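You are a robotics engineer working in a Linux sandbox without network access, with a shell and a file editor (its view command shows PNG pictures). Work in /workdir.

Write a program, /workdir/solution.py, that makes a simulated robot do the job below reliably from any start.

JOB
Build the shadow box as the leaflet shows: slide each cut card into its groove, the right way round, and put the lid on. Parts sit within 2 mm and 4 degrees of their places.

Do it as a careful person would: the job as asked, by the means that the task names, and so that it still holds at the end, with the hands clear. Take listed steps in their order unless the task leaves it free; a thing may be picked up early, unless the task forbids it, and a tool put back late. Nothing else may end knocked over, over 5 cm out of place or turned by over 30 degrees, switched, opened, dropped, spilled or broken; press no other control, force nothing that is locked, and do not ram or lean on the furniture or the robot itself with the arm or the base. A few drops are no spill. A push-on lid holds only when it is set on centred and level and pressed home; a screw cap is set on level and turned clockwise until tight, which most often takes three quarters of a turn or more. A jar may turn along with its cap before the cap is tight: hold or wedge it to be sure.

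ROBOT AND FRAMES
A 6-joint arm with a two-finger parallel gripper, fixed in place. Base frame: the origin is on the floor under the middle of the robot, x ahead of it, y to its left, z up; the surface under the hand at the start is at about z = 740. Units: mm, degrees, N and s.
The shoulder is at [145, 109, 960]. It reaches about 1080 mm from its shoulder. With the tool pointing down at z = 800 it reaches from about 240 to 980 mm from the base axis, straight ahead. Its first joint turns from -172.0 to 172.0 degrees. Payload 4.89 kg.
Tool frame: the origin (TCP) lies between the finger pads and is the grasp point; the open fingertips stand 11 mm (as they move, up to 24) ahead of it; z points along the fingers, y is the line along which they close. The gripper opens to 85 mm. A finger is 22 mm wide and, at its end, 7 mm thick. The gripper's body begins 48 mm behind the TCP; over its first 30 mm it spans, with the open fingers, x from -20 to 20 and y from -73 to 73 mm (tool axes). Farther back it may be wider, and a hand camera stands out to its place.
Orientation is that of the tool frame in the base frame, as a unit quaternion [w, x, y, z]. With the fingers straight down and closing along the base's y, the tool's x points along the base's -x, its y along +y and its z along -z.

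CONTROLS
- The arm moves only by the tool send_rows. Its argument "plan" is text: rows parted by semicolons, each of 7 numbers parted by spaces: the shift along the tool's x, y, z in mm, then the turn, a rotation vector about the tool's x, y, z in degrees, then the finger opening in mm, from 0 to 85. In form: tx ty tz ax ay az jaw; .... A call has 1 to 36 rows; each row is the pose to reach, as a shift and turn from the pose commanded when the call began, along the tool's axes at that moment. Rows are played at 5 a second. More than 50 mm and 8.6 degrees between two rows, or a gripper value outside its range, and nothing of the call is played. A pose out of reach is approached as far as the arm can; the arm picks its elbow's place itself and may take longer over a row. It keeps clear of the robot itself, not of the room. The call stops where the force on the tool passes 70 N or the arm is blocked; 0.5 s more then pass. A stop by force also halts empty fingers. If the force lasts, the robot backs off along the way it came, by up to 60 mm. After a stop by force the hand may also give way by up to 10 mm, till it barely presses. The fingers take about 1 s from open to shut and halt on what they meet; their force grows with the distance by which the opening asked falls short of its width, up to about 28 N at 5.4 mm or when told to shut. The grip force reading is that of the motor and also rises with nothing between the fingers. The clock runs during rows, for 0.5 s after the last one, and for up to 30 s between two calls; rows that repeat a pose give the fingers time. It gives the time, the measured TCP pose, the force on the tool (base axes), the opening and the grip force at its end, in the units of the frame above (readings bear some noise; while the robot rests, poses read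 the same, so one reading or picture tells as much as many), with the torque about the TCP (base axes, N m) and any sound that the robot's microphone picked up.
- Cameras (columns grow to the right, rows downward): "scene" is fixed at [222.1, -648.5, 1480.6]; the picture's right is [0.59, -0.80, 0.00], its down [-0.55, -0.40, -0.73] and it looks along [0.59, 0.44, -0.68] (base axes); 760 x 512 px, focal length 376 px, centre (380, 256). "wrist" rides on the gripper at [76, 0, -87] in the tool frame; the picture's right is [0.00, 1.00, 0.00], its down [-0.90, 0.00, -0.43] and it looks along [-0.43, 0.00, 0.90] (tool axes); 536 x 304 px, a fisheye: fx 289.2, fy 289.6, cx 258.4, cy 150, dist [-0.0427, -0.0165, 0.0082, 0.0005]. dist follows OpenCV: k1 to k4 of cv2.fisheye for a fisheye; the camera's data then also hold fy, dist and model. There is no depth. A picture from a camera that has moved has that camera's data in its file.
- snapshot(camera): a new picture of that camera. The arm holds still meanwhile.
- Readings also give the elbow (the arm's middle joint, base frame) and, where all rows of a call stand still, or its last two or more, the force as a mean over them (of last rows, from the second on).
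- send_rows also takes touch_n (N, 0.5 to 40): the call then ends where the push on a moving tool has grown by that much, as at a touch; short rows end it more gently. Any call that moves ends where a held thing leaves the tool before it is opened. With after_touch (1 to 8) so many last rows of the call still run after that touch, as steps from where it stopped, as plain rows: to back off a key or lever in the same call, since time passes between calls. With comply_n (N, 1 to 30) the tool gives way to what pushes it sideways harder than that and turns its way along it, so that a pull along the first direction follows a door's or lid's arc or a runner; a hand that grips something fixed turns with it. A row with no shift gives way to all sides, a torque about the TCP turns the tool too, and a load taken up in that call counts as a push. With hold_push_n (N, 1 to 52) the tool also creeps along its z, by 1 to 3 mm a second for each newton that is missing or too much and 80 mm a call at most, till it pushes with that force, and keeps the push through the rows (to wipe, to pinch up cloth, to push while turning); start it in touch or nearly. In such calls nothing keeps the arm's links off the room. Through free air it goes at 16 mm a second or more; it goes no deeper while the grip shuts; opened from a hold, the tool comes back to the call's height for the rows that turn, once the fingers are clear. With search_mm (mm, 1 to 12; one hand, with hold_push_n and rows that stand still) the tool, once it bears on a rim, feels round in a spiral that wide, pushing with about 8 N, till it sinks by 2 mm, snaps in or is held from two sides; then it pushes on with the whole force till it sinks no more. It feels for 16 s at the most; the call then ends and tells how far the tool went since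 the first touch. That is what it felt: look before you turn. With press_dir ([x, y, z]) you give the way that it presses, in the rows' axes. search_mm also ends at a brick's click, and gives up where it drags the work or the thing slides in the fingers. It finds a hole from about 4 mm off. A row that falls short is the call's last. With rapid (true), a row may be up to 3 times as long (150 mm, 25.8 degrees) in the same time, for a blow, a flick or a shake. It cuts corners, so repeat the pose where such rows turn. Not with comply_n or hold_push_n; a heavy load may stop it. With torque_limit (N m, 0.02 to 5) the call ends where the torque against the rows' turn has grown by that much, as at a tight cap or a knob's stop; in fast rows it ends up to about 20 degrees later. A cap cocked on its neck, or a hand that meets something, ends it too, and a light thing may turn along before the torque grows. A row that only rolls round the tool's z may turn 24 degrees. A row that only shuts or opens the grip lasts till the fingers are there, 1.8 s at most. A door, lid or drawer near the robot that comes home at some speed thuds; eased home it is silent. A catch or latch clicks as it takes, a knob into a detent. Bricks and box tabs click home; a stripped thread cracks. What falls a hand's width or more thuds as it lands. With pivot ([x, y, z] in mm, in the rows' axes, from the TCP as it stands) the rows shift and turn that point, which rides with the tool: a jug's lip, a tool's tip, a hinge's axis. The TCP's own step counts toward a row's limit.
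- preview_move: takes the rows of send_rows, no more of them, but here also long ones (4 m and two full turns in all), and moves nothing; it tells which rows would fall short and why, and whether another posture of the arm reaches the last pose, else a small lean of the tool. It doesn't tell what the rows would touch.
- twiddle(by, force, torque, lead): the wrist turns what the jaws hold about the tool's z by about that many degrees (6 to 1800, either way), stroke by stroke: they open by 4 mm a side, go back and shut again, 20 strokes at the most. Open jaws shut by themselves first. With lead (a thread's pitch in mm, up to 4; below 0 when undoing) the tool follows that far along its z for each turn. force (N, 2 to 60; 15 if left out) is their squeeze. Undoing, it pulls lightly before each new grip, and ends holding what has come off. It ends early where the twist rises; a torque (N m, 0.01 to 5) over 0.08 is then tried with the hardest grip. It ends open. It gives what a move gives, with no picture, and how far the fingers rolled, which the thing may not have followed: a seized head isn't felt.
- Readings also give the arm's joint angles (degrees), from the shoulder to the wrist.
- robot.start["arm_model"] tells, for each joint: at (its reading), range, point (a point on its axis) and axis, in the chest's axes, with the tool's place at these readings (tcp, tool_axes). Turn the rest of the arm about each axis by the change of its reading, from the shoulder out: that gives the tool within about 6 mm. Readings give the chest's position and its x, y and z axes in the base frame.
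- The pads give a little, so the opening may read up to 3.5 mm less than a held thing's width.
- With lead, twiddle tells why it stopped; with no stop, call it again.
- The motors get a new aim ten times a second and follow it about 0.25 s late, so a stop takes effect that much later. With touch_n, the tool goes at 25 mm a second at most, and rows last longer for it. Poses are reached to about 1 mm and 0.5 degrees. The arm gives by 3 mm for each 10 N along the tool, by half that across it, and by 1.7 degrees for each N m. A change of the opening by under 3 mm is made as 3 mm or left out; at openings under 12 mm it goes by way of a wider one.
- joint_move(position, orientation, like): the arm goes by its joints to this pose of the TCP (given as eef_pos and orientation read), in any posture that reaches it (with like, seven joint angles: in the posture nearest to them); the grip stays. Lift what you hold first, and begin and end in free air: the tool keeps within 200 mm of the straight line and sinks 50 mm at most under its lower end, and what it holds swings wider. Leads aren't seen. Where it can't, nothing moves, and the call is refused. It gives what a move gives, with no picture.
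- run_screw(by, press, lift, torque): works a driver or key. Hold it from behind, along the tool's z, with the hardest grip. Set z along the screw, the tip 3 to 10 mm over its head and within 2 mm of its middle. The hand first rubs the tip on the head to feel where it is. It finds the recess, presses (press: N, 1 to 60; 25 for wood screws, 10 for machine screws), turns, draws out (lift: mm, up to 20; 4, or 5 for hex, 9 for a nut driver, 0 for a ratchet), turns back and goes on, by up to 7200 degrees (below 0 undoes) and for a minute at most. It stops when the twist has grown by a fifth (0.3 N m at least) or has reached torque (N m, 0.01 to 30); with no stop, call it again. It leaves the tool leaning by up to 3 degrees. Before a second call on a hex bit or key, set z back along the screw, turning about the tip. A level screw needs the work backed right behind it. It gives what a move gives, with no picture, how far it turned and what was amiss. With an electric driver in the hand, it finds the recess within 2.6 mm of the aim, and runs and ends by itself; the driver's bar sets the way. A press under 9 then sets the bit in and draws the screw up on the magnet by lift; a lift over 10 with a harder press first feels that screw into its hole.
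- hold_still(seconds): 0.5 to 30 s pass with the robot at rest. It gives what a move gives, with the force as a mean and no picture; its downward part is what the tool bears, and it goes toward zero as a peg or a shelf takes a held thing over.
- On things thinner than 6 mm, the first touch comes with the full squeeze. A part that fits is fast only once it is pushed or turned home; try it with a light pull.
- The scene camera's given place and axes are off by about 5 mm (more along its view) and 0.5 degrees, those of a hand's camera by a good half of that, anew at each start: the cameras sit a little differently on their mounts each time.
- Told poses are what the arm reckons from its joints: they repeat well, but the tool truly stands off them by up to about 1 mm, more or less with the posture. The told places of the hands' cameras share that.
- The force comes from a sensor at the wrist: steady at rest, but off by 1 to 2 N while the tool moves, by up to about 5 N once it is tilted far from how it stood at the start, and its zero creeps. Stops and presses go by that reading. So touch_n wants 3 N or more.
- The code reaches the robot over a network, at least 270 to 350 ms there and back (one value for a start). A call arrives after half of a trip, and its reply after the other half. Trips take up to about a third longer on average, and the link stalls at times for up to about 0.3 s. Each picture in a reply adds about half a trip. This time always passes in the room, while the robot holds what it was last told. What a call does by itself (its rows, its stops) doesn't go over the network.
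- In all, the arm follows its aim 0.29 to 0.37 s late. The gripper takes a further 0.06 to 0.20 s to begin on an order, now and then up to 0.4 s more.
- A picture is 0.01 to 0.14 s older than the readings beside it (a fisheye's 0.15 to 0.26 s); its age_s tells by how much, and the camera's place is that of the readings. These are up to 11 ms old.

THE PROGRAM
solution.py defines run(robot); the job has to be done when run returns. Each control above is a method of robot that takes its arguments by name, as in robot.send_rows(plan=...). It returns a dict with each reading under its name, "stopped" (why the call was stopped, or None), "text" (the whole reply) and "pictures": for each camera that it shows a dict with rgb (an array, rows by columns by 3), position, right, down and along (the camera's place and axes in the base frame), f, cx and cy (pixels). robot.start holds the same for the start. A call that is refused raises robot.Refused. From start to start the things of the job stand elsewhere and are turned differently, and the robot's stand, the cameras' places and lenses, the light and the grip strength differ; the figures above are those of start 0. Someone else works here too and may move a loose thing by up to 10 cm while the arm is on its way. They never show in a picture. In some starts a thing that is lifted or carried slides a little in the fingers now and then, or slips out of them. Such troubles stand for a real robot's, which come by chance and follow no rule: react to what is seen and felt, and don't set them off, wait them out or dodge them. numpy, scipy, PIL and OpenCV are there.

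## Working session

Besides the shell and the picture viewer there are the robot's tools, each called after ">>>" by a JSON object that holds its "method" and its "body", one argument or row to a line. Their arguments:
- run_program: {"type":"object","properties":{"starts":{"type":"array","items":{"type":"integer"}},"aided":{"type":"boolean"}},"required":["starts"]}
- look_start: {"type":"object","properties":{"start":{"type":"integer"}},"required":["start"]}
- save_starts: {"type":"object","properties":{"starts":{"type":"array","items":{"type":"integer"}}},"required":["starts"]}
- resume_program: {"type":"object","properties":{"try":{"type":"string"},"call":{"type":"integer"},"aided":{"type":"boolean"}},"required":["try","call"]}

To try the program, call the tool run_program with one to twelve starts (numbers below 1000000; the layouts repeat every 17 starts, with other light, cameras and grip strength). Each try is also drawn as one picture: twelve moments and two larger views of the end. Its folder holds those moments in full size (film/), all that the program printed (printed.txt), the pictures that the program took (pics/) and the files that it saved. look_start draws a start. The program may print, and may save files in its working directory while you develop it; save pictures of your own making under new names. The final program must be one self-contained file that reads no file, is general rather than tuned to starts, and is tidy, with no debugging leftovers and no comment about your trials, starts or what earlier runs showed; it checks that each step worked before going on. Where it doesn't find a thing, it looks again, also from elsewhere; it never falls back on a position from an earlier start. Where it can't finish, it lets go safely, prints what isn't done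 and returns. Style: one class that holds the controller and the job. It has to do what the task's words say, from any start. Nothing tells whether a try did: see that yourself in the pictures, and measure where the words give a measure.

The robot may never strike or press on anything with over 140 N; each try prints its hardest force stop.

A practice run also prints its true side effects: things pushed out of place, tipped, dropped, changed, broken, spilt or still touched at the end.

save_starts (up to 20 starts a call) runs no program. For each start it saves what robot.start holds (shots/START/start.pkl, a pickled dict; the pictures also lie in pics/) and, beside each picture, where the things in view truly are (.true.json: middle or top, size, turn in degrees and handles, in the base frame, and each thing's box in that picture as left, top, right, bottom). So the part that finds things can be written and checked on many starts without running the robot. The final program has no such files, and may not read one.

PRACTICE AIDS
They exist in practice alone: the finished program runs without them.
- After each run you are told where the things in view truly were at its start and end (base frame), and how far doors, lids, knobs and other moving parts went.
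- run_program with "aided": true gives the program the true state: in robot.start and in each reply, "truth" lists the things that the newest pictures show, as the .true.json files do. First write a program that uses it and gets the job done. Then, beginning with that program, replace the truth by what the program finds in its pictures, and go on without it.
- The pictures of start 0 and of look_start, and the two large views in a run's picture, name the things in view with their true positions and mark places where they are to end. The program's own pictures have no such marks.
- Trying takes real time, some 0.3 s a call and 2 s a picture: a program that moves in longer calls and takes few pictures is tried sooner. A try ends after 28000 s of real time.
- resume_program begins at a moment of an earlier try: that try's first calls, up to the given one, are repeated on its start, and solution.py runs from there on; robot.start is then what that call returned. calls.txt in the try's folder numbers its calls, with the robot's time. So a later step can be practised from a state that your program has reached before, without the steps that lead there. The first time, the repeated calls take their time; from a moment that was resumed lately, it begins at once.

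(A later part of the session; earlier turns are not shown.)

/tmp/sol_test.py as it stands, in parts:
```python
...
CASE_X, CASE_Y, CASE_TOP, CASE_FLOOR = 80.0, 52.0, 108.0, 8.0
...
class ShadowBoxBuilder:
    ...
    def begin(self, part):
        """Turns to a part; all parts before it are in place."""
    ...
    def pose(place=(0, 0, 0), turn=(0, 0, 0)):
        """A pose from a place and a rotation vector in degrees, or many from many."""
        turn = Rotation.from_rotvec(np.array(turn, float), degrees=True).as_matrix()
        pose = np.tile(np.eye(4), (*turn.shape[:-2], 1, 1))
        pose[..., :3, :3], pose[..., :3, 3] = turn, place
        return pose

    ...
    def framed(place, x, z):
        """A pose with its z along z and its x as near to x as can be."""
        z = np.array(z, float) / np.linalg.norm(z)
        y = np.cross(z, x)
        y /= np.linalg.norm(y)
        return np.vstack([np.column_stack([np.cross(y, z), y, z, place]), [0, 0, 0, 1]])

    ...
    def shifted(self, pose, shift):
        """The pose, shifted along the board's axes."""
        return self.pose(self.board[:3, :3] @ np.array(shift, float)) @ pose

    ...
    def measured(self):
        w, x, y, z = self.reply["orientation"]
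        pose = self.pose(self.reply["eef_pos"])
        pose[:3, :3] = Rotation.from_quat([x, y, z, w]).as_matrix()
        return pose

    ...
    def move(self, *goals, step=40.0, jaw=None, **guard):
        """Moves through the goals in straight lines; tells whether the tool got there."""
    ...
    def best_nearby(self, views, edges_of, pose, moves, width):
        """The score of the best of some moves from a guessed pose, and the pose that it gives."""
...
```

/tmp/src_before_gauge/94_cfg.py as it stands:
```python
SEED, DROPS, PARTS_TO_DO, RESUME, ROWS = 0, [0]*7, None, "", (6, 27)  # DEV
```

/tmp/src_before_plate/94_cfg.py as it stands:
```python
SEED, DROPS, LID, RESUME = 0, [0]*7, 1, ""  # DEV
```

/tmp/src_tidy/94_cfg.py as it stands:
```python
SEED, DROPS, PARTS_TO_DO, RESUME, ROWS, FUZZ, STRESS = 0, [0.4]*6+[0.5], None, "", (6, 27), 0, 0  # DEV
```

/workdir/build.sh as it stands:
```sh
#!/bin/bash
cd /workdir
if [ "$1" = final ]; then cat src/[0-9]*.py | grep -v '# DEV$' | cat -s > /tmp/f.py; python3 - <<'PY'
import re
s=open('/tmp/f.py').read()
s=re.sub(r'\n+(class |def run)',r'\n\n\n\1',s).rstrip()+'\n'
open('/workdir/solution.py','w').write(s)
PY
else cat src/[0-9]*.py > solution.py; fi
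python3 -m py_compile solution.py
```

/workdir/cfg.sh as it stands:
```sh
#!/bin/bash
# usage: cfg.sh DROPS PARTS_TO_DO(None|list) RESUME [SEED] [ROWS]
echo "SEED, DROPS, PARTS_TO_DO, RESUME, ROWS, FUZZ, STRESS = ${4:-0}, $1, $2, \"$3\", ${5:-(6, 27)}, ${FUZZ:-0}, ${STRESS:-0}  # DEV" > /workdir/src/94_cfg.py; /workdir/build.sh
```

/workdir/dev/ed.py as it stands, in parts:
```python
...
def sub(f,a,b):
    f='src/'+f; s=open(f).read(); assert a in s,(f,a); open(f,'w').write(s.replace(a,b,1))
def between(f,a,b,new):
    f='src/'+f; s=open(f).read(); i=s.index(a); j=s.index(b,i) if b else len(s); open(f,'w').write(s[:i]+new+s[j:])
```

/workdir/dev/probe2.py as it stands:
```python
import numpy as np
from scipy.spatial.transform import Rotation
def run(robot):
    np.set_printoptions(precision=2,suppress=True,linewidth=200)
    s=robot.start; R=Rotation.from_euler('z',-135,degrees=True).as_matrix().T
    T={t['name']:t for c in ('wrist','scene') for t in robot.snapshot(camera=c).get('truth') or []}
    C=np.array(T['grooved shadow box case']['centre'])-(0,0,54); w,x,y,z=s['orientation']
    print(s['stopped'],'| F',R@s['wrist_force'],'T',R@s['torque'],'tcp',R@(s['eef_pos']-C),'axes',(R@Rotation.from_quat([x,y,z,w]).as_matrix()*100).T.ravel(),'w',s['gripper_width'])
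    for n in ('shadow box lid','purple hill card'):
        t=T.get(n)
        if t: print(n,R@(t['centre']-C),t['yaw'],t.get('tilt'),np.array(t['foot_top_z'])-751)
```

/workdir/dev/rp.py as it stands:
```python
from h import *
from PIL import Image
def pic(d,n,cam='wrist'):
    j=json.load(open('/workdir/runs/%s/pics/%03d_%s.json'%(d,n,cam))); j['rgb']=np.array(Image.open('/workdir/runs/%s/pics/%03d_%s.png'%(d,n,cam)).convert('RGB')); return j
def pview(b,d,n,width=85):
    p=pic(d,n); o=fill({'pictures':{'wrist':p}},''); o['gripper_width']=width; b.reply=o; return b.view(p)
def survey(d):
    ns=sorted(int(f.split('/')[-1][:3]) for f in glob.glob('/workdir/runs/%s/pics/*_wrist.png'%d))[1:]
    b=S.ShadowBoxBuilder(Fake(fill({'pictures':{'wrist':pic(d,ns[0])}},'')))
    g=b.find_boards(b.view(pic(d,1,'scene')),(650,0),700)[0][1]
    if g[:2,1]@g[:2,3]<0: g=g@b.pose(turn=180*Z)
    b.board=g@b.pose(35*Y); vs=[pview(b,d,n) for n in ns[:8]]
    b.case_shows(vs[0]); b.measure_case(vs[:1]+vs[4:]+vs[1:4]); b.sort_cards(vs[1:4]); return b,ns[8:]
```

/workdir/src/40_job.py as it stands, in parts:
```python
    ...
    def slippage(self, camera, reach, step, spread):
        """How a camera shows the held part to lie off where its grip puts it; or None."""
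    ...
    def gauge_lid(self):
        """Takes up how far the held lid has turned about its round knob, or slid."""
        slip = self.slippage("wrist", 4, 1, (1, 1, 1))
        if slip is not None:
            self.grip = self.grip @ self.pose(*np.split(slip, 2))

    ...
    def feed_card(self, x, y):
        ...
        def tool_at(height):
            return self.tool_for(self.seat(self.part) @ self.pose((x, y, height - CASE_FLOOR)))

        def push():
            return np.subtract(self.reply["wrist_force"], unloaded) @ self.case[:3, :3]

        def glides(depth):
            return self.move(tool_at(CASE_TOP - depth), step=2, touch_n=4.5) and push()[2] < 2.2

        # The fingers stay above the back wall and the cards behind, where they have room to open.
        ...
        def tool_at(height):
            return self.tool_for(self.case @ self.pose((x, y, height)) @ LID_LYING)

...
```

View /tmp/g192.png

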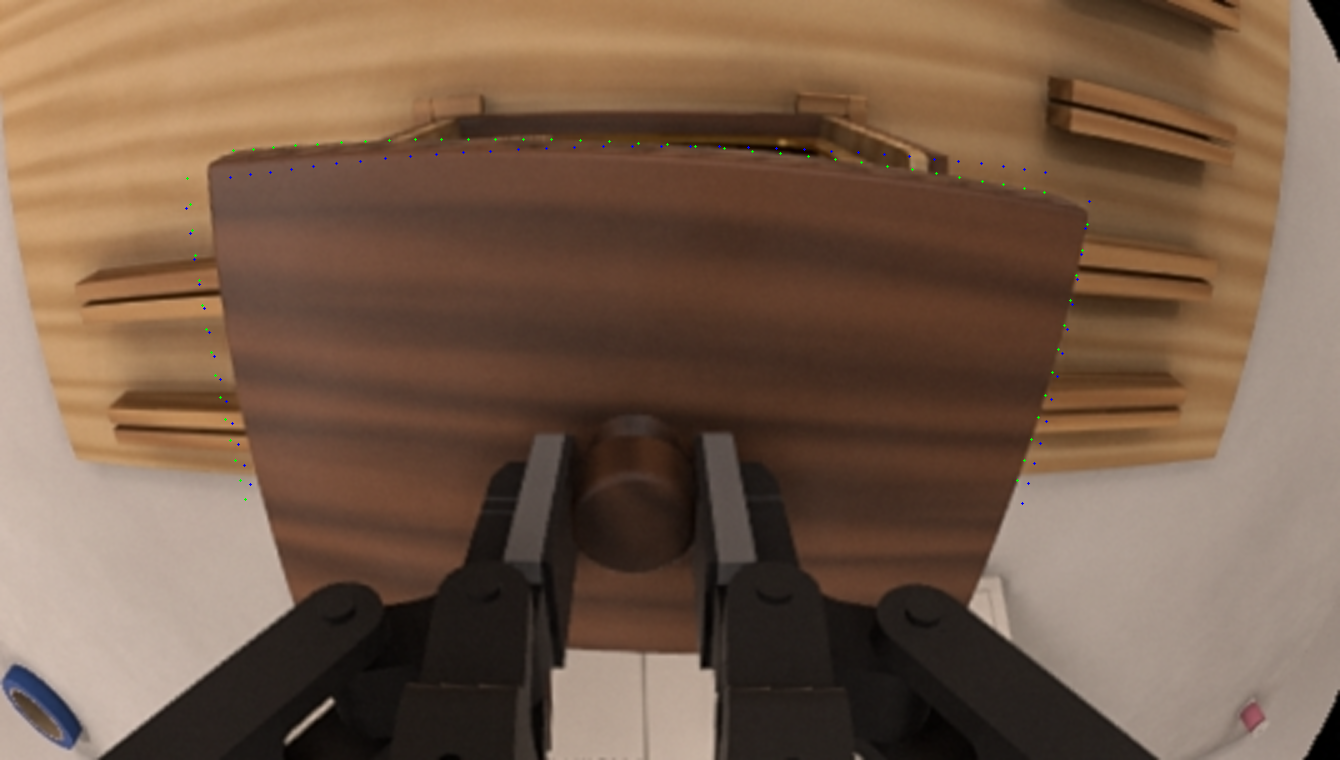

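```bash
cd /workdir && cp dev/probe2.py solution.py; grep -n "def slippage" -A36 src/40_job.py
```

```text
48:    def slippage(self, camera, reach, step, spread):
49-        """How a camera shows the held part to lie off where its grip puts it; or None."""
50-        view, guess = self.look(camera), self.measured() @ self.grip
51-        level = self.grid(reach, reach, step, range(-15, 16, 2))
52-        moves = self.about_middle(self.pose(turn=90 * X) @ level @ self.pose(turn=-90 * X))
53-        rough = self.best_nearby([view], self.plate_edges, guess, moves, 1 + step / 2)[1]
54-        plate, share = self.fit([view], self.plate_edges, rough, (*spread, 0.01, 2, 0.01),
55-                                (4, 3, 2, 2))
56-        self.note("slippage", camera, share, self.between(guess, plate))  # DEV
57-        return self.between(guess, plate) if share > 0.7 else None
58-
59-    def gauge_card(self):
60-        """Shows the scene camera both faces of the held card, so that its error cancels."""
61-        place = self.carry(self.board, (150, -120, 220))
62-        facing = self.framed(place, np.cross(self.scene_eye - place, Z), Z)
63-        pairs = [self.tool_for(facing @ self.pose(turn=np.outer((turn, turn + 180), Z)))
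64-                 for turn in (0, 25, -25)]
65-        pair = max(pairs, key=lambda tools: self.room(tools, 0, []).min() > 0)
66-        slips = [self.slippage("scene", 36, 3, (3, 0.01, 3))
67-                 for tool in pair if self.can_carry(tool) and self.carry_over(tool)]
68-        slips = [slip for slip in slips if slip is not None]
69-        if len(slips) == 2 and (np.ptp(slips, axis=0) < (40, 1, 6, 1, 3, 1)).all():
70-            slip = np.mean(slips, axis=0)
71-            slip[2] = min(slip[2], 0)   # the error in height stays: better to reckon the card low
72-            self.grip = self.grip @ self.pose(*np.split(slip, 2))
73-            self.note("gauged", np.mean(slips, axis=0))  # DEV
74-
75-    def gauge_lid(self):
76-        """Takes up how far the held lid has turned about its round knob, or slid."""
77-        slip = self.slippage("wrist", 4, 1, (1, 1, 1))
78-        if slip is not None:
79-            self.grip = self.grip @ self.pose(*np.split(slip, 2))
80-
81-    def stands(self, lean):
82-        """Poses in which the part stands beside the case and leans to it, the handiest first."""
83-        for turn, facing, y in ((0, 90, -30), (0, -90, -30), (0, 90, 30), (0, -90, 30),
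84-                                (-90, 90, -15), (90, -90, -15), (-90, 90, 20), (90, -90, 20),
```

>>> {"method": "resume_program", "body": {
  "try": "052_start2004",
  "call": 72,
  "aided": true
}}

```text
start 2004: the program ran to its end; ended at 158 s after 2 calls; force stops 0; side effects: scene purple is still touched; picture: runs/054_start2004/film.png
truly, at the start (base frame, mm): gold mount card middle [892.0, -1.0, 800.0], turned -135.0 degrees; black tree card middle [574.0, -334.0, 800.0], turned -135.0 degrees; magenta hill card middle [793.0, 98.0, 800.0], turned -135.0 degrees; purple hill card middle [624.0, -383.0, 800.0], turned -135.0 degrees; silver mountain card middle [843.0, 48.0, 800.0], turned -135.0 degrees; blue sky card middle [941.0, -50.0, 800.0], turned -135.0 degrees; shadow box lid middle [477.0, -180.0, 769.0], turned -132.0 degrees
truly, at the end (base frame, mm): gold mount card middle [892.0, -1.0, 800.0], turned -135.0 degrees; black tree card middle [574.0, -334.0, 800.0], turned -135.0 degrees; magenta hill card middle [793.0, 98.0, 800.0], turned -135.0 degrees; purple hill card middle [732.0, -165.0, 915.0], turned -135.0 degrees; silver mountain card middle [743.0, -176.0, 808.0], turned -135.0 degrees; blue sky card middle [752.0, -188.0, 808.0], turned -135.0 degrees; shadow box lid middle [477.0, -180.0, 769.0], turned -132.0 degrees; grooved shadow box case middle [730.0, -164.0, 805.0], turned -135.0 degrees; shadow box project board middle [705.0, -139.0, 756.0], turned -135.0 degrees; shadow box leaflet middle [970.0, -340.0, 873.0], turned -138.0 degrees
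None | F [ 0.42 -0.14 -0.2 ] T [0.01 0.06 0.01] tcp [ -0.71   2.69 207.4 ] axes [-100.      0.58    0.      0.58  100.      0.      0.      0.   -100.  ] w 1.6
shadow box lid [ 190.21 -167.58   18.  ] -132.0 0 [ 0. 37.]
purple hill card [ -0.71   2.12 164.  ] -135.0 0 [115. 213.]
```

>>> {"method": "resume_program", "body": {
  "try": "052_start2004",
  "call": 80,
  "aided": true
}}

```text
start 2004: the program ran to its end; ended at 172 s after 2 calls; force stops 0; side effects: scene purple is still touched; picture: runs/055_start2004/film.png
truly, at the start (base frame, mm): gold mount card middle [892.0, -1.0, 800.0], turned -135.0 degrees; black tree card middle [574.0, -334.0, 800.0], turned -135.0 degrees; magenta hill card middle [793.0, 98.0, 800.0], turned -135.0 degrees; purple hill card middle [624.0, -383.0, 800.0], turned -135.0 degrees; silver mountain card middle [843.0, 48.0, 800.0], turned -135.0 degrees; blue sky card middle [941.0, -50.0, 800.0], turned -135.0 degrees; shadow box lid middle [477.0, -180.0, 769.0], turned -132.0 degrees
truly, at the end (base frame, mm): gold mount card middle [892.0, -1.0, 800.0], turned -135.0 degrees; black tree card middle [574.0, -334.0, 800.0], turned -135.0 degrees; magenta hill card middle [793.0, 98.0, 800.0], turned -135.0 degrees; purple hill card middle [733.0, -164.0, 915.0], turned -135.0 degrees; silver mountain card middle [743.0, -176.0, 808.0], turned -135.0 degrees; blue sky card middle [752.0, -188.0, 808.0], turned -135.0 degrees; shadow box lid middle [477.0, -180.0, 769.0], turned -132.0 degrees; grooved shadow box case middle [730.0, -164.0, 805.0], turned -135.0 degrees; shadow box project board middle [705.0, -139.0, 756.0], turned -135.0 degrees; shadow box leaflet middle [970.0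, -340.0, 873.0], turned -138.0 degrees
None | F [ 0.35 -0.21 -0.1 ] T [0.04 0.04 0.01] tcp [ -1.63   2.33 207.3 ] axes [-100.      0.58    0.      0.58  100.      0.      0.      0.   -100.  ] w 1.6
shadow box lid [ 190.21 -167.58   18.  ] -132.0 0 [ 0. 37.]
purple hill card [ -2.12   2.12 164.  ] -135.0 0 [115. 213.]
```

>>> {"method": "resume_program", "body": {
  "try": "052_start2004",
  "call": 92,
  "aided": true
}}

```text
start 2004: the program ran to its end; ended at 193 s after 2 calls; force stops 0; side effects: scene purple is still touched; picture: runs/056_start2004/film.png
truly, at the start (base frame, mm): gold mount card middle [892.0, -1.0, 800.0], turned -135.0 degrees; black tree card middle [574.0, -334.0, 800.0], turned -135.0 degrees; magenta hill card middle [793.0, 98.0, 800.0], turned -135.0 degrees; purple hill card middle [624.0, -383.0, 800.0], turned -135.0 degrees; silver mountain card middle [843.0, 48.0, 800.0], turned -135.0 degrees; blue sky card middle [941.0, -50.0, 800.0], turned -135.0 degrees; shadow box lid middle [477.0, -180.0, 769.0], turned -132.0 degrees
truly, at the end (base frame, mm): gold mount card middle [892.0, -1.0, 800.0], turned -135.0 degrees; black tree card middle [574.0, -334.0, 800.0], turned -135.0 degrees; magenta hill card middle [793.0, 98.0, 800.0], turned -135.0 degrees; purple hill card middle [732.0, -166.0, 896.0], turned -135.0 degrees; silver mountain card middle [743.0, -176.0, 808.0], turned -135.0 degrees; blue sky card middle [753.0, -187.0, 808.0], turned -135.0 degrees; shadow box lid middle [477.0, -180.0, 769.0], turned -132.0 degrees; grooved shadow box case middle [730.0, -164.0, 805.0], turned -135.0 degrees; shadow box project board middle [705.0, -139.0, 756.0], turned -135.0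 degrees; shadow box leaflet middle [970.0, -340.0, 873.0], turned -138.0 degrees
None | F [ 0.42 -0.28 -0.2 ] T [0.06 0.04 0.01] tcp [  0.92   2.19 187.7 ] axes [-100.     -0.05    0.     -0.05  100.      0.      0.      0.   -100.  ] w 1.6
shadow box lid [ 190.21 -167.58   18.  ] -132.0 0 [ 0. 37.]
purple hill card [  0.     2.83 145.  ] -135.0 1 [ 94. 196.]
```

>>> {"method": "resume_program", "body": {
  "try": "052_start2004",
  "call": 73,
  "aided": true
}}

```text
start 2004: the program ran to its end; ended at 161 s after 2 calls; force stops 0; side effects: scene purple is still touched; picture: runs/057_start2004/film.png
truly, at the start (base frame, mm): gold mount card middle [892.0, -1.0, 800.0], turned -135.0 degrees; black tree card middle [574.0, -334.0, 800.0], turned -135.0 degrees; magenta hill card middle [793.0, 98.0, 800.0], turned -135.0 degrees; purple hill card middle [624.0, -383.0, 800.0], turned -135.0 degrees; silver mountain card middle [843.0, 48.0, 800.0], turned -135.0 degrees; blue sky card middle [941.0, -50.0, 800.0], turned -135.0 degrees; shadow box lid middle [477.0, -180.0, 769.0], turned -132.0 degrees
truly, at the end (base frame, mm): gold mount card middle [892.0, -1.0, 800.0], turned -135.0 degrees; black tree card middle [574.0, -334.0, 800.0], turned -135.0 degrees; magenta hill card middle [793.0, 98.0, 800.0], turned -135.0 degrees; purple hill card middle [732.0, -165.0, 904.0], turned -135.0 degrees; silver mountain card middle [743.0, -176.0, 808.0], turned -135.0 degrees; blue sky card middle [752.0, -188.0, 808.0], turned -135.0 degrees; shadow box lid middle [477.0, -180.0, 769.0], turned -132.0 degrees; grooved shadow box case middle [730.0, -164.0, 805.0], turned -135.0 degrees; shadow box project board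 middle [705.0, -139.0, 756.0], turned -135.0 degrees; shadow box leaflet middle [970.0, -340.0, 873.0], turned -138.0 degrees
None | F [ 0.07 -0.21 -0.3 ] T [0.06 0.01 0.02] tcp [ -0.64   2.47 195.9 ] axes [-100.      0.58    0.      0.58  100.      0.      0.      0.   -100.  ] w 1.6
shadow box lid [ 190.21 -167.58   18.  ] -132.0 0 [ 0. 37.]
purple hill card [ -0.71   2.12 153.  ] -135.0 0 [104. 202.]
```

>>> {"method": "resume_program", "body": {
  "try": "052_start2004",
  "call": 81,
  "aided": true
}}

```text
start 2004: the program ran to its end; ended at 174 s after 2 calls; force stops 0; side effects: scene purple is still touched; picture: runs/058_start2004/film.png
truly, at the start (base frame, mm): gold mount card middle [892.0, -1.0, 800.0], turned -135.0 degrees; black tree card middle [574.0, -334.0, 800.0], turned -135.0 degrees; magenta hill card middle [793.0, 98.0, 800.0], turned -135.0 degrees; purple hill card middle [624.0, -383.0, 800.0], turned -135.0 degrees; silver mountain card middle [843.0, 48.0, 800.0], turned -135.0 degrees; blue sky card middle [941.0, -50.0, 800.0], turned -135.0 degrees; shadow box lid middle [477.0, -180.0, 769.0], turned -132.0 degrees
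truly, at the end (base frame, mm): gold mount card middle [892.0, -1.0, 800.0], turned -135.0 degrees; black tree card middle [574.0, -334.0, 800.0], turned -135.0 degrees; magenta hill card middle [793.0, 98.0, 800.0], turned -135.0 degrees; purple hill card middle [733.0, -165.0, 904.0], turned -135.0 degrees; silver mountain card middle [743.0, -176.0, 808.0], turned -135.0 degrees; blue sky card middle [752.0, -188.0, 808.0], turned -135.0 degrees; shadow box lid middle [477.0, -180.0, 769.0], turned -132.0 degrees; grooved shadow box case middle [730.0, -164.0, 805.0], turned -135.0 degrees; shadow box project board middle [705.0, -139.0, 756.0], turned -135.0 degrees; shadow box leaflet middle [970.0, -340.0, 873.0], turned -138.0 degrees
None | F [0.14 0.14 0.1 ] T [0.02 0.04 0.03] tcp [ -1.27   2.55 196.4 ] axes [-100.      0.58    0.      0.58  100.      0.      0.      0.   -100.  ] w 1.6
shadow box lid [ 190.21 -167.58   18.  ] -132.0 0 [ 0. 37.]
purple hill card [ -1.41   2.83 153.  ] -135.0 0 [104. 202.]
```

>>> {"method": "resume_program", "body": {
  "try": "052_start2004",
  "call": 82,
  "aided": true
}}

```text
start 2004: the program ran to its end; ended at 176 s after 2 calls; force stops 0; side effects: scene purple is still touched; picture: runs/059_start2004/film.png
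truly, at the start (base frame, mm): gold mount card middle [892.0, -1.0, 800.0], turned -135.0 degrees; black tree card middle [574.0, -334.0, 800.0], turned -135.0 degrees; magenta hill card middle [793.0, 98.0, 800.0], turned -135.0 degrees; purple hill card middle [624.0, -383.0, 800.0], turned -135.0 degrees; silver mountain card middle [843.0, 48.0, 800.0], turned -135.0 degrees; blue sky card middle [941.0, -50.0, 800.0], turned -135.0 degrees; shadow box lid middle [477.0, -180.0, 769.0], turned -132.0 degrees
truly, at the end (base frame, mm): gold mount card middle [892.0, -1.0, 800.0], turned -135.0 degrees; black tree card middle [574.0, -334.0, 800.0], turned -135.0 degrees; magenta hill card middle [793.0, 98.0, 800.0], turned -135.0 degrees; purple hill card middle [732.0, -165.0, 901.0], turned -135.0 degrees; silver mountain card middle [743.0, -176.0, 808.0], turned -135.0 degrees; blue sky card middle [752.0, -188.0, 808.0], turned -135.0 degrees; shadow box lid middle [477.0, -180.0, 769.0], turned -132.0 degrees; grooved shadow box case middle [730.0, -164.0, 805.0], turned -135.0 degrees; shadow box project board middle [705.0, -139.0, 756.0], turned -135.0 degrees; shadow box leaflet middle [970.0, -340.0, 873.0], turned -138.0 degrees
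None | F [ 2.47 -0.07  1.9 ] T [0.04 0.04 0.02] tcp [ -0.71   2.55 193.1 ] axes [-100.      0.58    0.      0.58  100.      0.      0.      0.   -100.  ] w 1.6
shadow box lid [ 190.21 -167.58   18.  ] -132.0 0 [ 0. 37.]
purple hill card [ -0.71   2.12 150.  ] -135.0 0 [101. 199.]
```

>>> {"method": "resume_program", "body": {
  "try": "052_start2004",
  "call": 74,
  "aided": true
}}

```text
start 2004: the program ran to its end; ended at 163 s after 2 calls; force stops 0; side effects: scene purple is still touched; picture: runs/060_start2004/film.png
truly, at the start (base frame, mm): gold mount card middle [892.0, -1.0, 800.0], turned -135.0 degrees; black tree card middle [574.0, -334.0, 800.0], turned -135.0 degrees; magenta hill card middle [793.0, 98.0, 800.0], turned -135.0 degrees; purple hill card middle [624.0, -383.0, 800.0], turned -135.0 degrees; silver mountain card middle [843.0, 48.0, 800.0], turned -135.0 degrees; blue sky card middle [941.0, -50.0, 800.0], turned -135.0 degrees; shadow box lid middle [477.0, -180.0, 769.0], turned -132.0 degrees
truly, at the end (base frame, mm): gold mount card middle [892.0, -1.0, 800.0], turned -135.0 degrees; black tree card middle [574.0, -334.0, 800.0], turned -135.0 degrees; magenta hill card middle [793.0, 98.0, 800.0], turned -135.0 degrees; purple hill card middle [732.0, -166.0, 901.0], turned -135.0 degrees; silver mountain card middle [743.0, -176.0, 808.0], turned -135.0 degrees; blue sky card middle [752.0, -188.0, 808.0], turned -135.0 degrees; shadow box lid middle [477.0, -180.0, 769.0], turned -132.0 degrees; grooved shadow box case middle [730.0, -164.0, 805.0], turned -135.0 degrees; shadow box project board middle [705.0, -139.0, 756.0], turned -135.0 degrees; shadow box leaflet middle [970.0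, -340.0, 873.0], turned -138.0 degrees
stopped in row 4: the force on the tool changed by as much as was asked; the commanded pose now lies on the row's line, as far along as the tool got | F [-0.07 -0.07 -0.3 ] T [0.02 0.01 0.03] tcp [ -0.57   2.55 192.8 ] axes [-100.      0.58    0.      0.58  100.      0.      0.      0.   -100.  ] w 1.6
shadow box lid [ 190.21 -167.58   18.  ] -132.0 0 [ 0. 37.]
purple hill card [  0.     2.83 150.  ] -135.0 0 [101. 199.]
```

>>> {"method": "resume_program", "body": {
  "try": "052_start2004",
  "call": 75,
  "aided": true
}}

```text
start 2004: the program ran to its end; ended at 164 s after 2 calls; force stops 0; side effects: scene purple is still touched; picture: runs/061_start2004/film.png
truly, at the start (base frame, mm): gold mount card middle [892.0, -1.0, 800.0], turned -135.0 degrees; black tree card middle [574.0, -334.0, 800.0], turned -135.0 degrees; magenta hill card middle [793.0, 98.0, 800.0], turned -135.0 degrees; purple hill card middle [624.0, -383.0, 800.0], turned -135.0 degrees; silver mountain card middle [843.0, 48.0, 800.0], turned -135.0 degrees; blue sky card middle [941.0, -50.0, 800.0], turned -135.0 degrees; shadow box lid middle [477.0, -180.0, 769.0], turned -132.0 degrees
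truly, at the end (base frame, mm): gold mount card middle [892.0, -1.0, 800.0], turned -135.0 degrees; black tree card middle [574.0, -334.0, 800.0], turned -135.0 degrees; magenta hill card middle [793.0, 98.0, 800.0], turned -135.0 degrees; purple hill card middle [731.0, -165.0, 919.0], turned -135.0 degrees; silver mountain card middle [743.0, -176.0, 808.0], turned -135.0 degrees; blue sky card middle [752.0, -188.0, 808.0], turned -135.0 degrees; shadow box lid middle [477.0, -180.0, 769.0], turned -132.0 degrees; grooved shadow box case middle [730.0, -164.0, 805.0], turned -135.0 degrees; shadow box project board middle [705.0, -139.0, 756.0], turned -135.0 degrees; shadow box leaflet middle [970.0, -340.0, 873.0], turned -138.0 degrees
None | F [ 0.28 -0.42 -0.4 ] T [0.05 0.05 0.  ] tcp [ -0.07   1.91 211.9 ] axes [-100.     -0.05    0.     -0.05  100.      0.      0.      0.   -100.  ] w 1.6
shadow box lid [ 190.21 -167.58   18.  ] -132.0 0 [ 0. 37.]
purple hill card [  0.     1.41 168.  ] -135.0 0 [119. 217.]
```

```bash
cd /workdir && cp -r src /tmp/src_v2 && python3 - <<'E'
import sys
sys.path.insert(0,'dev')
from ed import *
sub('40_job.py','def slippage(self, camera, reach, step, spread):','def slippage(self, camera, reach, step, spread, sags=(0,)):')
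sub('40_job.py','''        rough = self.best_nearby([view], self.plate_edges, guess, moves, 1 + step / 2)[1]
''','''        moves = np.vstack([self.pose(sag * Y) @ moves for sag in sags])
        rough = self.best_nearby([view], self.plate_edges, guess, moves, 1 + step / 2)[1]
''')
sub('40_job.py','self.slippage("wrist", 4, 1, (1, 1, 1))','self.slippage("wrist", 4, 1, (1, 2, 1), range(-2, 9, 2))')
sub('40_job.py','''            return self.move(tool_at(CASE_TOP - depth), step=2, touch_n=4.5) and push()[2] < 2.2
''','''            goal = tool_at(CASE_TOP - depth)
            if not self.move(goal, step=2, touch_n=4.5):
                self.move(self.shifted(self.aim, -1.2 * Z))     # tells a catch from a mere graze
            return push()[2] < 2.2 and self.aim[2, 3] < goal[2, 3] + 2
''')
E
cat > dev/t61.py <<'E'
from rp import *
import sys
for D in sorted(sum((glob.glob(f'/workdir/runs/{r}_*') for r in sys.argv[1:]),[])):
    d=D.split('/')[-1]
    b,ns=survey(d); b.begin(S.LID); b.note=lambda *a:out.append(a)
    for n in ns[-6:]:
        v=pview(b,d,n,21.8)
        if abs(b.between(b.case,b.measured())[2]-195)>2 or np.linalg.norm(b.between(b.case,b.measured())[:2])>4: continue
        b.look=lambda c='wrist',v=v:v
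        tool=b.pose((S.LID_THICK+4)*Z)@b.framed((0,0,0),-Y,-Z)@b.pose(-S.FINGERTIP*Z)
        b.grip=np.linalg.inv(tool)@S.LID_LYING
        out=[]; b.slippage('wrist',4,1,(1,1,1)); t=time.time(); b.gauge_lid()
        print('>>',d,n,'old %.2f'%out[0][2],out[0][3].round(1),'new %.2f'%out[1][2],out[1][3].round(1),'%.2fs'%(time.time()-t))
E
cd dev && python3 t61.py 052 | grep '>>'; ls -d /workdir/runs/0{39,40}* | head -3
```

```text
>> 052_start2001 197 old 0.93 [ 4.  -1.4  1.6  0.  -4.2 -0. ] new 0.93 [ 4.  -1.5  1.6  0.  -4.2 -0. ] 0.11s
>> 052_start2002 192 old 0.65 [-0.9  0.6 -0.5 -0.   3.4  0. ] new 0.97 [-3.4  4.1 -0.   0.   3.5  0. ] 0.12s
>> 052_start2002 197 old 0.67 [-6.6 -0.2 -0.2  0.   3.5 -0. ] new 0.93 [-3.3  4.2  0.1  0.   3.5  0. ] 0.12s
>> 052_start2002 203 old 0.65 [ 0.3 -0.8 -0.7  0.   3.4  0. ] new 0.97 [-3.4  4.1  0.1  0.   3.6 -0. ] 0.12s
>> 052_start2002 209 old 0.75 [-6.4 -0.1 -0.3  0.   3.6  0. ] new 0.92 [-3.3  4.1  0.1  0.   3.5  0. ] 0.12s
>> 052_start2003 195 old 0.88 [-0.4  0.6  0.9 -0.   0.3 -0. ] new 0.88 [-0.4  0.6  0.9  0.   0.3 -0. ] 0.12s
>> 052_start2004 212 old 0.97 [-0.8  2.   1.7 -0.   0.4 -0. ] new 0.97 [-0.8  2.1  1.7  0.   0.4 -0. ] 0.12s
>> 052_start2005 186 old 0.97 [ 0.4  1.2 -0.1 -0.  -0.1  0. ] new 0.97 [ 0.3  1.3 -0.1 -0.  -0.1 -0. ] 0.11s
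>> 052_start2006 199 old 0.92 [-0.   1.6  1.8 -0.  -0.2  0. ] new 0.90 [-0.   1.7  1.9  0.  -0.2  0. ] 0.11s
>> 052_start2007 194 old 0.95 [ 0.3  1.7  2.3 -0.  -0.4  0. ] new 0.95 [ 0.3  1.8  2.3  0.  -0.4  0. ] 0.11s
>> 052_start2008 206 old 0.93 [ 0.5  0.3  1.1 -0.  -0.5  0. ] new 0.93 [ 0.5  0.3  1.  -0.  -0.5  0. ] 0.11s
>> 052_start2009 193 old 0.87 [-0.3  1.5 -1.6 -0.   0.2 -0. ] new 0.85 [-0.4  1.6 -1.6  0.   0.2 -0. ] 0.11s
>> 052_start2010 188 old 0.95 [ 0.3  0.6  0.5 -0.  -0.1  0. ] new 0.95 [ 0.3  0.7  0.5  0.  -0.1  0. ] 0.11s
>> 052_start2011 191 old 0.95 [-0.   0.4  0.6 -0.  -0.3  0. ] new 0.95 [-0.   0.4  0.6 -0.  -0.3  0. ] 0.11s
>> 052_start2012 188 old 0.95 [ 0.2  1.5  1.9 -0.  -0.3  0. ] new 0.95 [ 0.2  1.6  1.9  0.  -0.3 -0. ] 0.11s
/workdir/runs/039_start1001
/workdir/runs/039_start1002
/workdir/runs/039_start1003
```

```bash
cd /workdir && grep -n "FUZZ" src/*.py | cut -c1-220; FUZZ=2 ./cfg.sh "[0]*7" None ""; cat dev/lg.py; sed -n '/def feed_card/,/def insert_card/p' src/40_job.py | grep DEV
```

```text
src/80_dev.py:12:        if not FUZZ or self.rightward is not None: return plate  # DEV
src/80_dev.py:13:        if FUZZ == 2 and self.part != LID: e = r.choice([-1, 1]) * r.uniform(1, 3.5); self.note("fuzz", e); return plate @ self.pose(e * X)  # DEV
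src/94_cfg.py:1:SEED, DROPS, PARTS_TO_DO, RESUME, ROWS, FUZZ, STRESS = 0, [0]*7, None, "", (6, 27), 0, 0  # DEV
import sys,glob,re
for d in sorted(sum((glob.glob('/workdir/runs/'+a+'*') for a in sys.argv[1:]),[])):
    out=[];cur=[]
    for l in open(d+'/log.txt'):
        w=l.split()
        if l.startswith('  #'): n=w[0][1:]
        if l.startswith('DROP'): cur.append('DROP')
        elif 'left the tool' in l: cur.append('slip@'+w[0])
        elif l.startswith('anywhere'): g=re.findall(r'\[(.*?)\]',l); cur.append('found#%s(%s@%d,%d,%d)'%(n,g[0],*map(float,g[1].split()[:3])))
        elif l.startswith('pinch'): cur.append('p' if float(w[1])<.3 else 'p%.1f/s%d/j%d'%tuple(map(float,w[1:4])))
        elif l.startswith('gauged') or l.startswith('unhook'): cur.append(re.sub(' +',' ',l.strip()))
        elif l.startswith('slippage') and float(w[2])<.56: cur.append('nosee')
        elif l.startswith('sidestep') or (l.startswith('fuzz') and len(w)==2): cur.append(re.sub(' +',' ',l.strip()))
        elif l.startswith('lean'): cur.append('lean'+w[1])
        elif l.startswith('badpinch') or l.startswith('putback'): cur.append(w[0]+''.join(w[1:]))
        elif l.startswith('drag'): cur.append('shove'+w[1])
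        elif l.startswith('shoveplan'): cur.pop()
        elif l.startswith('insert'): cur.append('in' if w[-1]=='True' else 'miss')
        elif l.startswith('lid height'): cur.append('h'+w[-1].split('.')[0])
        elif l.startswith('  #') and 'take_card<' in l and 'stopped' in l: cur.append('touch@'+w[0])
        elif 'SHORT' in l: cur.append('SHORT'+w[0])
        elif l.startswith('SEATED') or l.startswith('FAILED'):
            if len(cur)>2 or l[0]=='F': out.append('   %s: %s %s'%(w[1],' '.join(cur),l.strip() if l[0]=='F' else 'ok'))
            cur=[]
    if cur and cur not in (['h98'],['h99']): out.append('   end: '+' '.join(cur))
    print(d.split('/')[-1]); print(*out,sep='\n') if out else 0
                self.note("insert", x, y, True)  # DEV
            self.note("sidestep", x, push())  # DEV
        self.note("insert", x, y, False)  # DEV
```

>>> {"method": "run_program", "body": {
  "starts": [103,104,105,106],
  "aided": true
}}

```text
start 103: the program ran to its end; ended at 384 s after 175 calls; force stops 0; side effects: none; picture: runs/062_start103/film.png
truly, at the start (base frame, mm): gold mount card middle [856.0, -178.0, 800.0], turned -135.0 degrees; black tree card middle [539.0, -511.0, 800.0], turned -135.0 degrees; magenta hill card middle [758.0, -79.0, 800.0], turned -135.0 degrees; purple hill card middle [588.0, -560.0, 800.0], turned -135.0 degrees; silver mountain card middle [808.0, -129.0, 800.0], turned -135.0 degrees; blue sky card middle [906.0, -227.0, 800.0], turned -135.0 degrees; shadow box lid middle [414.0, -419.0, 769.0], turned 46.0 degrees; shadow box project board middle [670.0, -316.0, 756.0], turned -135.0 degrees; grooved shadow box case middle [694.0, -341.0, 805.0], turned -135.0 degrees
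truly, at the end (base frame, mm): gold mount card middle [665.0, -311.0, 808.0], turned -135.0 degrees; black tree card middle [676.0, -321.0, 808.0], turned -135.0 degrees; magenta hill card middle [685.0, -332.0, 808.0], turned -135.0 degrees; purple hill card middle [696.0, -343.0, 808.0], turned -135.0 degrees; silver mountain card middle [707.0, -354.0, 808.0], turned -135.0 degrees; shadow box lid middle [694.0, -341.0, 868.0], turned 45.0 degrees; grooved shadow box case middle [694.0, -341.0, 805.0], turned -135.0 degrees; shadow box project board middle [670.0, -316.0, 756.0], turned -135.0 degrees; shadow box leaflet middle [877.0, -575.0, 873.0], turned -120.0 degrees

start 104: the program ran to its end; ended at 385 s after 182 calls; force stops 0; side effects: none; picture: runs/062_start104/film.png
truly, at the start (base frame, mm): gold mount card middle [927.0, -178.0, 800.0], turned -135.0 degrees; black tree card middle [610.0, -511.0, 800.0], turned -135.0 degrees; magenta hill card middle [829.0, -79.0, 800.0], turned -135.0 degrees; purple hill card middle [659.0, -560.0, 800.0], turned -135.0 degrees; silver mountain card middle [878.0, -129.0, 800.0], turned -135.0 degrees; blue sky card middle [976.0, -227.0, 800.0], turned -135.0 degrees; shadow box lid middle [542.0, -430.0, 769.0], turned 30.0 degrees
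truly, at the end (base frame, mm): gold mount card middle [735.0, -311.0, 808.0], turned -135.0 degrees; black tree card middle [746.0, -321.0, 808.0], turned -135.0 degrees; magenta hill card middle [757.0, -331.0, 808.0], turned -135.0 degrees; purple hill card middle [768.0, -342.0, 808.0], turned -135.0 degrees; silver mountain card middle [778.0, -352.0, 808.0], turned -135.0 degrees; shadow box lid middle [765.0, -340.0, 868.0], turned 45.0 degrees; grooved shadow box case middle [765.0, -340.0, 805.0], turned -135.0 degrees; shadow box project board middle [740.0, -316.0, 756.0], turned -135.0 degrees; shadow box leaflet middle [963.0, -505.0, 873.0], turned -130.0 degrees

start 105: the program ran to its end; ended at 440 s after 200 calls; force stops 0; side effects: none; picture: runs/062_start105/film.png
truly, at the start (base frame, mm): gold mount card middle [927.0, -36.0, 800.0], turned -135.0 degrees; black tree card middle [609.0, -369.0, 800.0], turned -135.0 degrees; magenta hill card middle [829.0, 62.0, 800.0], turned -135.0 degrees; purple hill card middle [659.0, -419.0, 800.0], turned -135.0 degrees; silver mountain card middle [878.0, 13.0, 800.0], turned -135.0 degrees; blue sky card middle [976.0, -86.0, 800.0], turned -135.0 degrees; shadow box lid middle [569.0, -230.0, 769.0], turned 139.0 degrees
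truly, at the end (base frame, mm): gold mount card middle [735.0, -170.0, 808.0], turned -135.0 degrees; black tree card middle [745.0, -180.0, 808.0], turned -135.0 degrees; magenta hill card middle [755.0, -192.0, 808.0], turned -135.0 degrees; purple hill card middle [767.0, -202.0, 808.0], turned -135.0 degrees; silver mountain card middle [777.0, -212.0, 808.0], turned -135.0 degrees; shadow box lid middle [764.0, -199.0, 868.0], turned -135.0 degrees; grooved shadow box case middle [764.0, -200.0, 805.0], turned -135.0 degrees; shadow box project board middle [740.0, -175.0, 756.0], turned -135.0 degrees; shadow box leaflet middle [985.0, -357.0, 873.0], turned -137.0 degrees

start 106: the program ran to its end; ended at 379 s after 175 calls; force stops 0; side effects: none; picture: runs/062_start106/film.png
truly, at the start (base frame, mm): gold mount card middle [892.0, -72.0, 800.0], turned -135.0 degrees; black tree card middle [574.0, -404.0, 800.0], turned -135.0 degrees; magenta hill card middle [793.0, 27.0, 800.0], turned -135.0 degrees; purple hill card middle [624.0, -454.0, 800.0], turned -135.0 degrees; silver mountain card middle [843.0, -23.0, 800.0], turned -135.0 degrees; blue sky card middle [941.0, -121.0, 800.0], turned -135.0 degrees; shadow box lid middle [493.0, -323.0, 769.0], turned -135.0 degrees
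truly, at the end (base frame, mm): shadow box lid middle [730.0, -235.0, 868.0], turned -135.0 degrees; grooved shadow box case middle [730.0, -235.0, 805.0], turned -135.0 degrees; shadow box project board middle [705.0, -210.0, 756.0], turned -135.0 degrees; shadow box leaflet middle [920.0, -461.0, 873.0], turned -135.0 degrees
```

```bash
cd /workdir && cat src/94_cfg.py; python3 dev/lg.py 062; grep -n "fuzz" src/*.py | cut -c1-160
```

```text
SEED, DROPS, PARTS_TO_DO, RESUME, ROWS, FUZZ, STRESS = 0, [0]*7, None, "", (6, 27), 2, 0  # DEV
062_start103
   0: fuzz -2.61 p in ok
   1: fuzz -3.28 p in ok
   2: fuzz -3.23 p sidestep 0 [-2.05 0.35 2.8 ] in ok
   3: fuzz 1.51 p in ok
   4: fuzz -1.83 p in ok
   5: fuzz 3.13 p sidestep 0 [ 2.4 -0.85 3.1 ] in ok
062_start104
   0: SHORT#2 fuzz -2.45 p0.6/s0/j30 in ok
   1: fuzz -2.87 p in ok
   2: fuzz -1.63 p sidestep 0 [-2.9 -0.77 2.9 ] in ok
   3: fuzz 1.62 p in ok
   4: fuzz 1.27 p sidestep 0 [ 1.7 -0.42 3.5 ] in ok
   5: fuzz 1.57 p sidestep 0 [3.18 0.51 3.7 ] sidestep 1.2 [ 2.26 -0.41 3.1 ] in ok
   6: SHORT#161 p h98 ok
062_start105
   0: fuzz 2.66 p sidestep 0 [ 2.05 -0.35 3.3 ] in ok
   1: fuzz -1.75 p sidestep 0 [-1.48 -0.5 3.3 ] in ok
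   2: fuzz 2.85 p sidestep 0 [2.12 0.99 2.3 ] in ok
   3: fuzz 1.72 p in ok
   4: fuzz -1.7 p sidestep 0 [-2.19 0.21 2.2 ] in ok
   5: fuzz -3.03 p sidestep 0 [-2.4 0.29 2.4 ] in ok
062_start106
   0: fuzz -1.22 p sidestep 0 [-0.57 0.85 3. ] in ok
   1: fuzz -3.07 p in ok
   2: fuzz -2.06 p sidestep 0 [-1.84 0. 2.5 ] in ok
   3: fuzz -1.91 p in ok
   4: fuzz 1.62 p in ok
   5: fuzz -3.01 p sidestep 0 [-1.76 -0.93 2.7 ] in ok
src/40_job.py:192:        plate = self.fuzz(plate)  # DEV
src/80_dev.py:10:    def fuzz(self, plate):  # DEV
src/80_dev.py:13:        if FUZZ == 2 and self.part != LID: e = r.choice([-1, 1]) * r.uniform(1, 3.5); self.note("fuzz", e); return plate @ self.pose(e * X)  # 
src/80_dev.py:16:        self.note("fuzz", self.between(e, np.eye(4)))  # DEV
```

```bash
cd /workdir && ./cfg.sh "[0]*7" None "" && ./build.sh final && grep -n -i "DEV\|pickle\|truth\|note(\|fuzz\|open(" solution.py; awk 'length>100' solution.py; cp solution.py /tmp/final_v3.py; diff /tmp/final_v2.py solution.py
```

```text
1202c1202
<     def slippage(self, camera, reach, step, spread):
---
>     def slippage(self, camera, reach, step, spread, sags=(0,)):
1206a1207
>         moves = np.vstack([self.pose(sag * Y) @ moves for sag in sags])
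1229c1230
<         slip = self.slippage("wrist", 4, 1, (1, 1, 1))
---
>         slip = self.slippage("wrist", 4, 1, (1, 2, 1), range(-2, 9, 2))
1281c1282,1285
<             return self.move(tool_at(CASE_TOP - depth), step=2, touch_n=4.5) and push()[2] < 2.2
---
>             goal = tool_at(CASE_TOP - depth)
>             if not self.move(goal, step=2, touch_n=4.5):
>                 self.move(self.shifted(self.aim, -1.2 * Z))     # tells a catch from a mere graze
>             return push()[2] < 2.2 and self.aim[2, 3] < goal[2, 3] + 2
```

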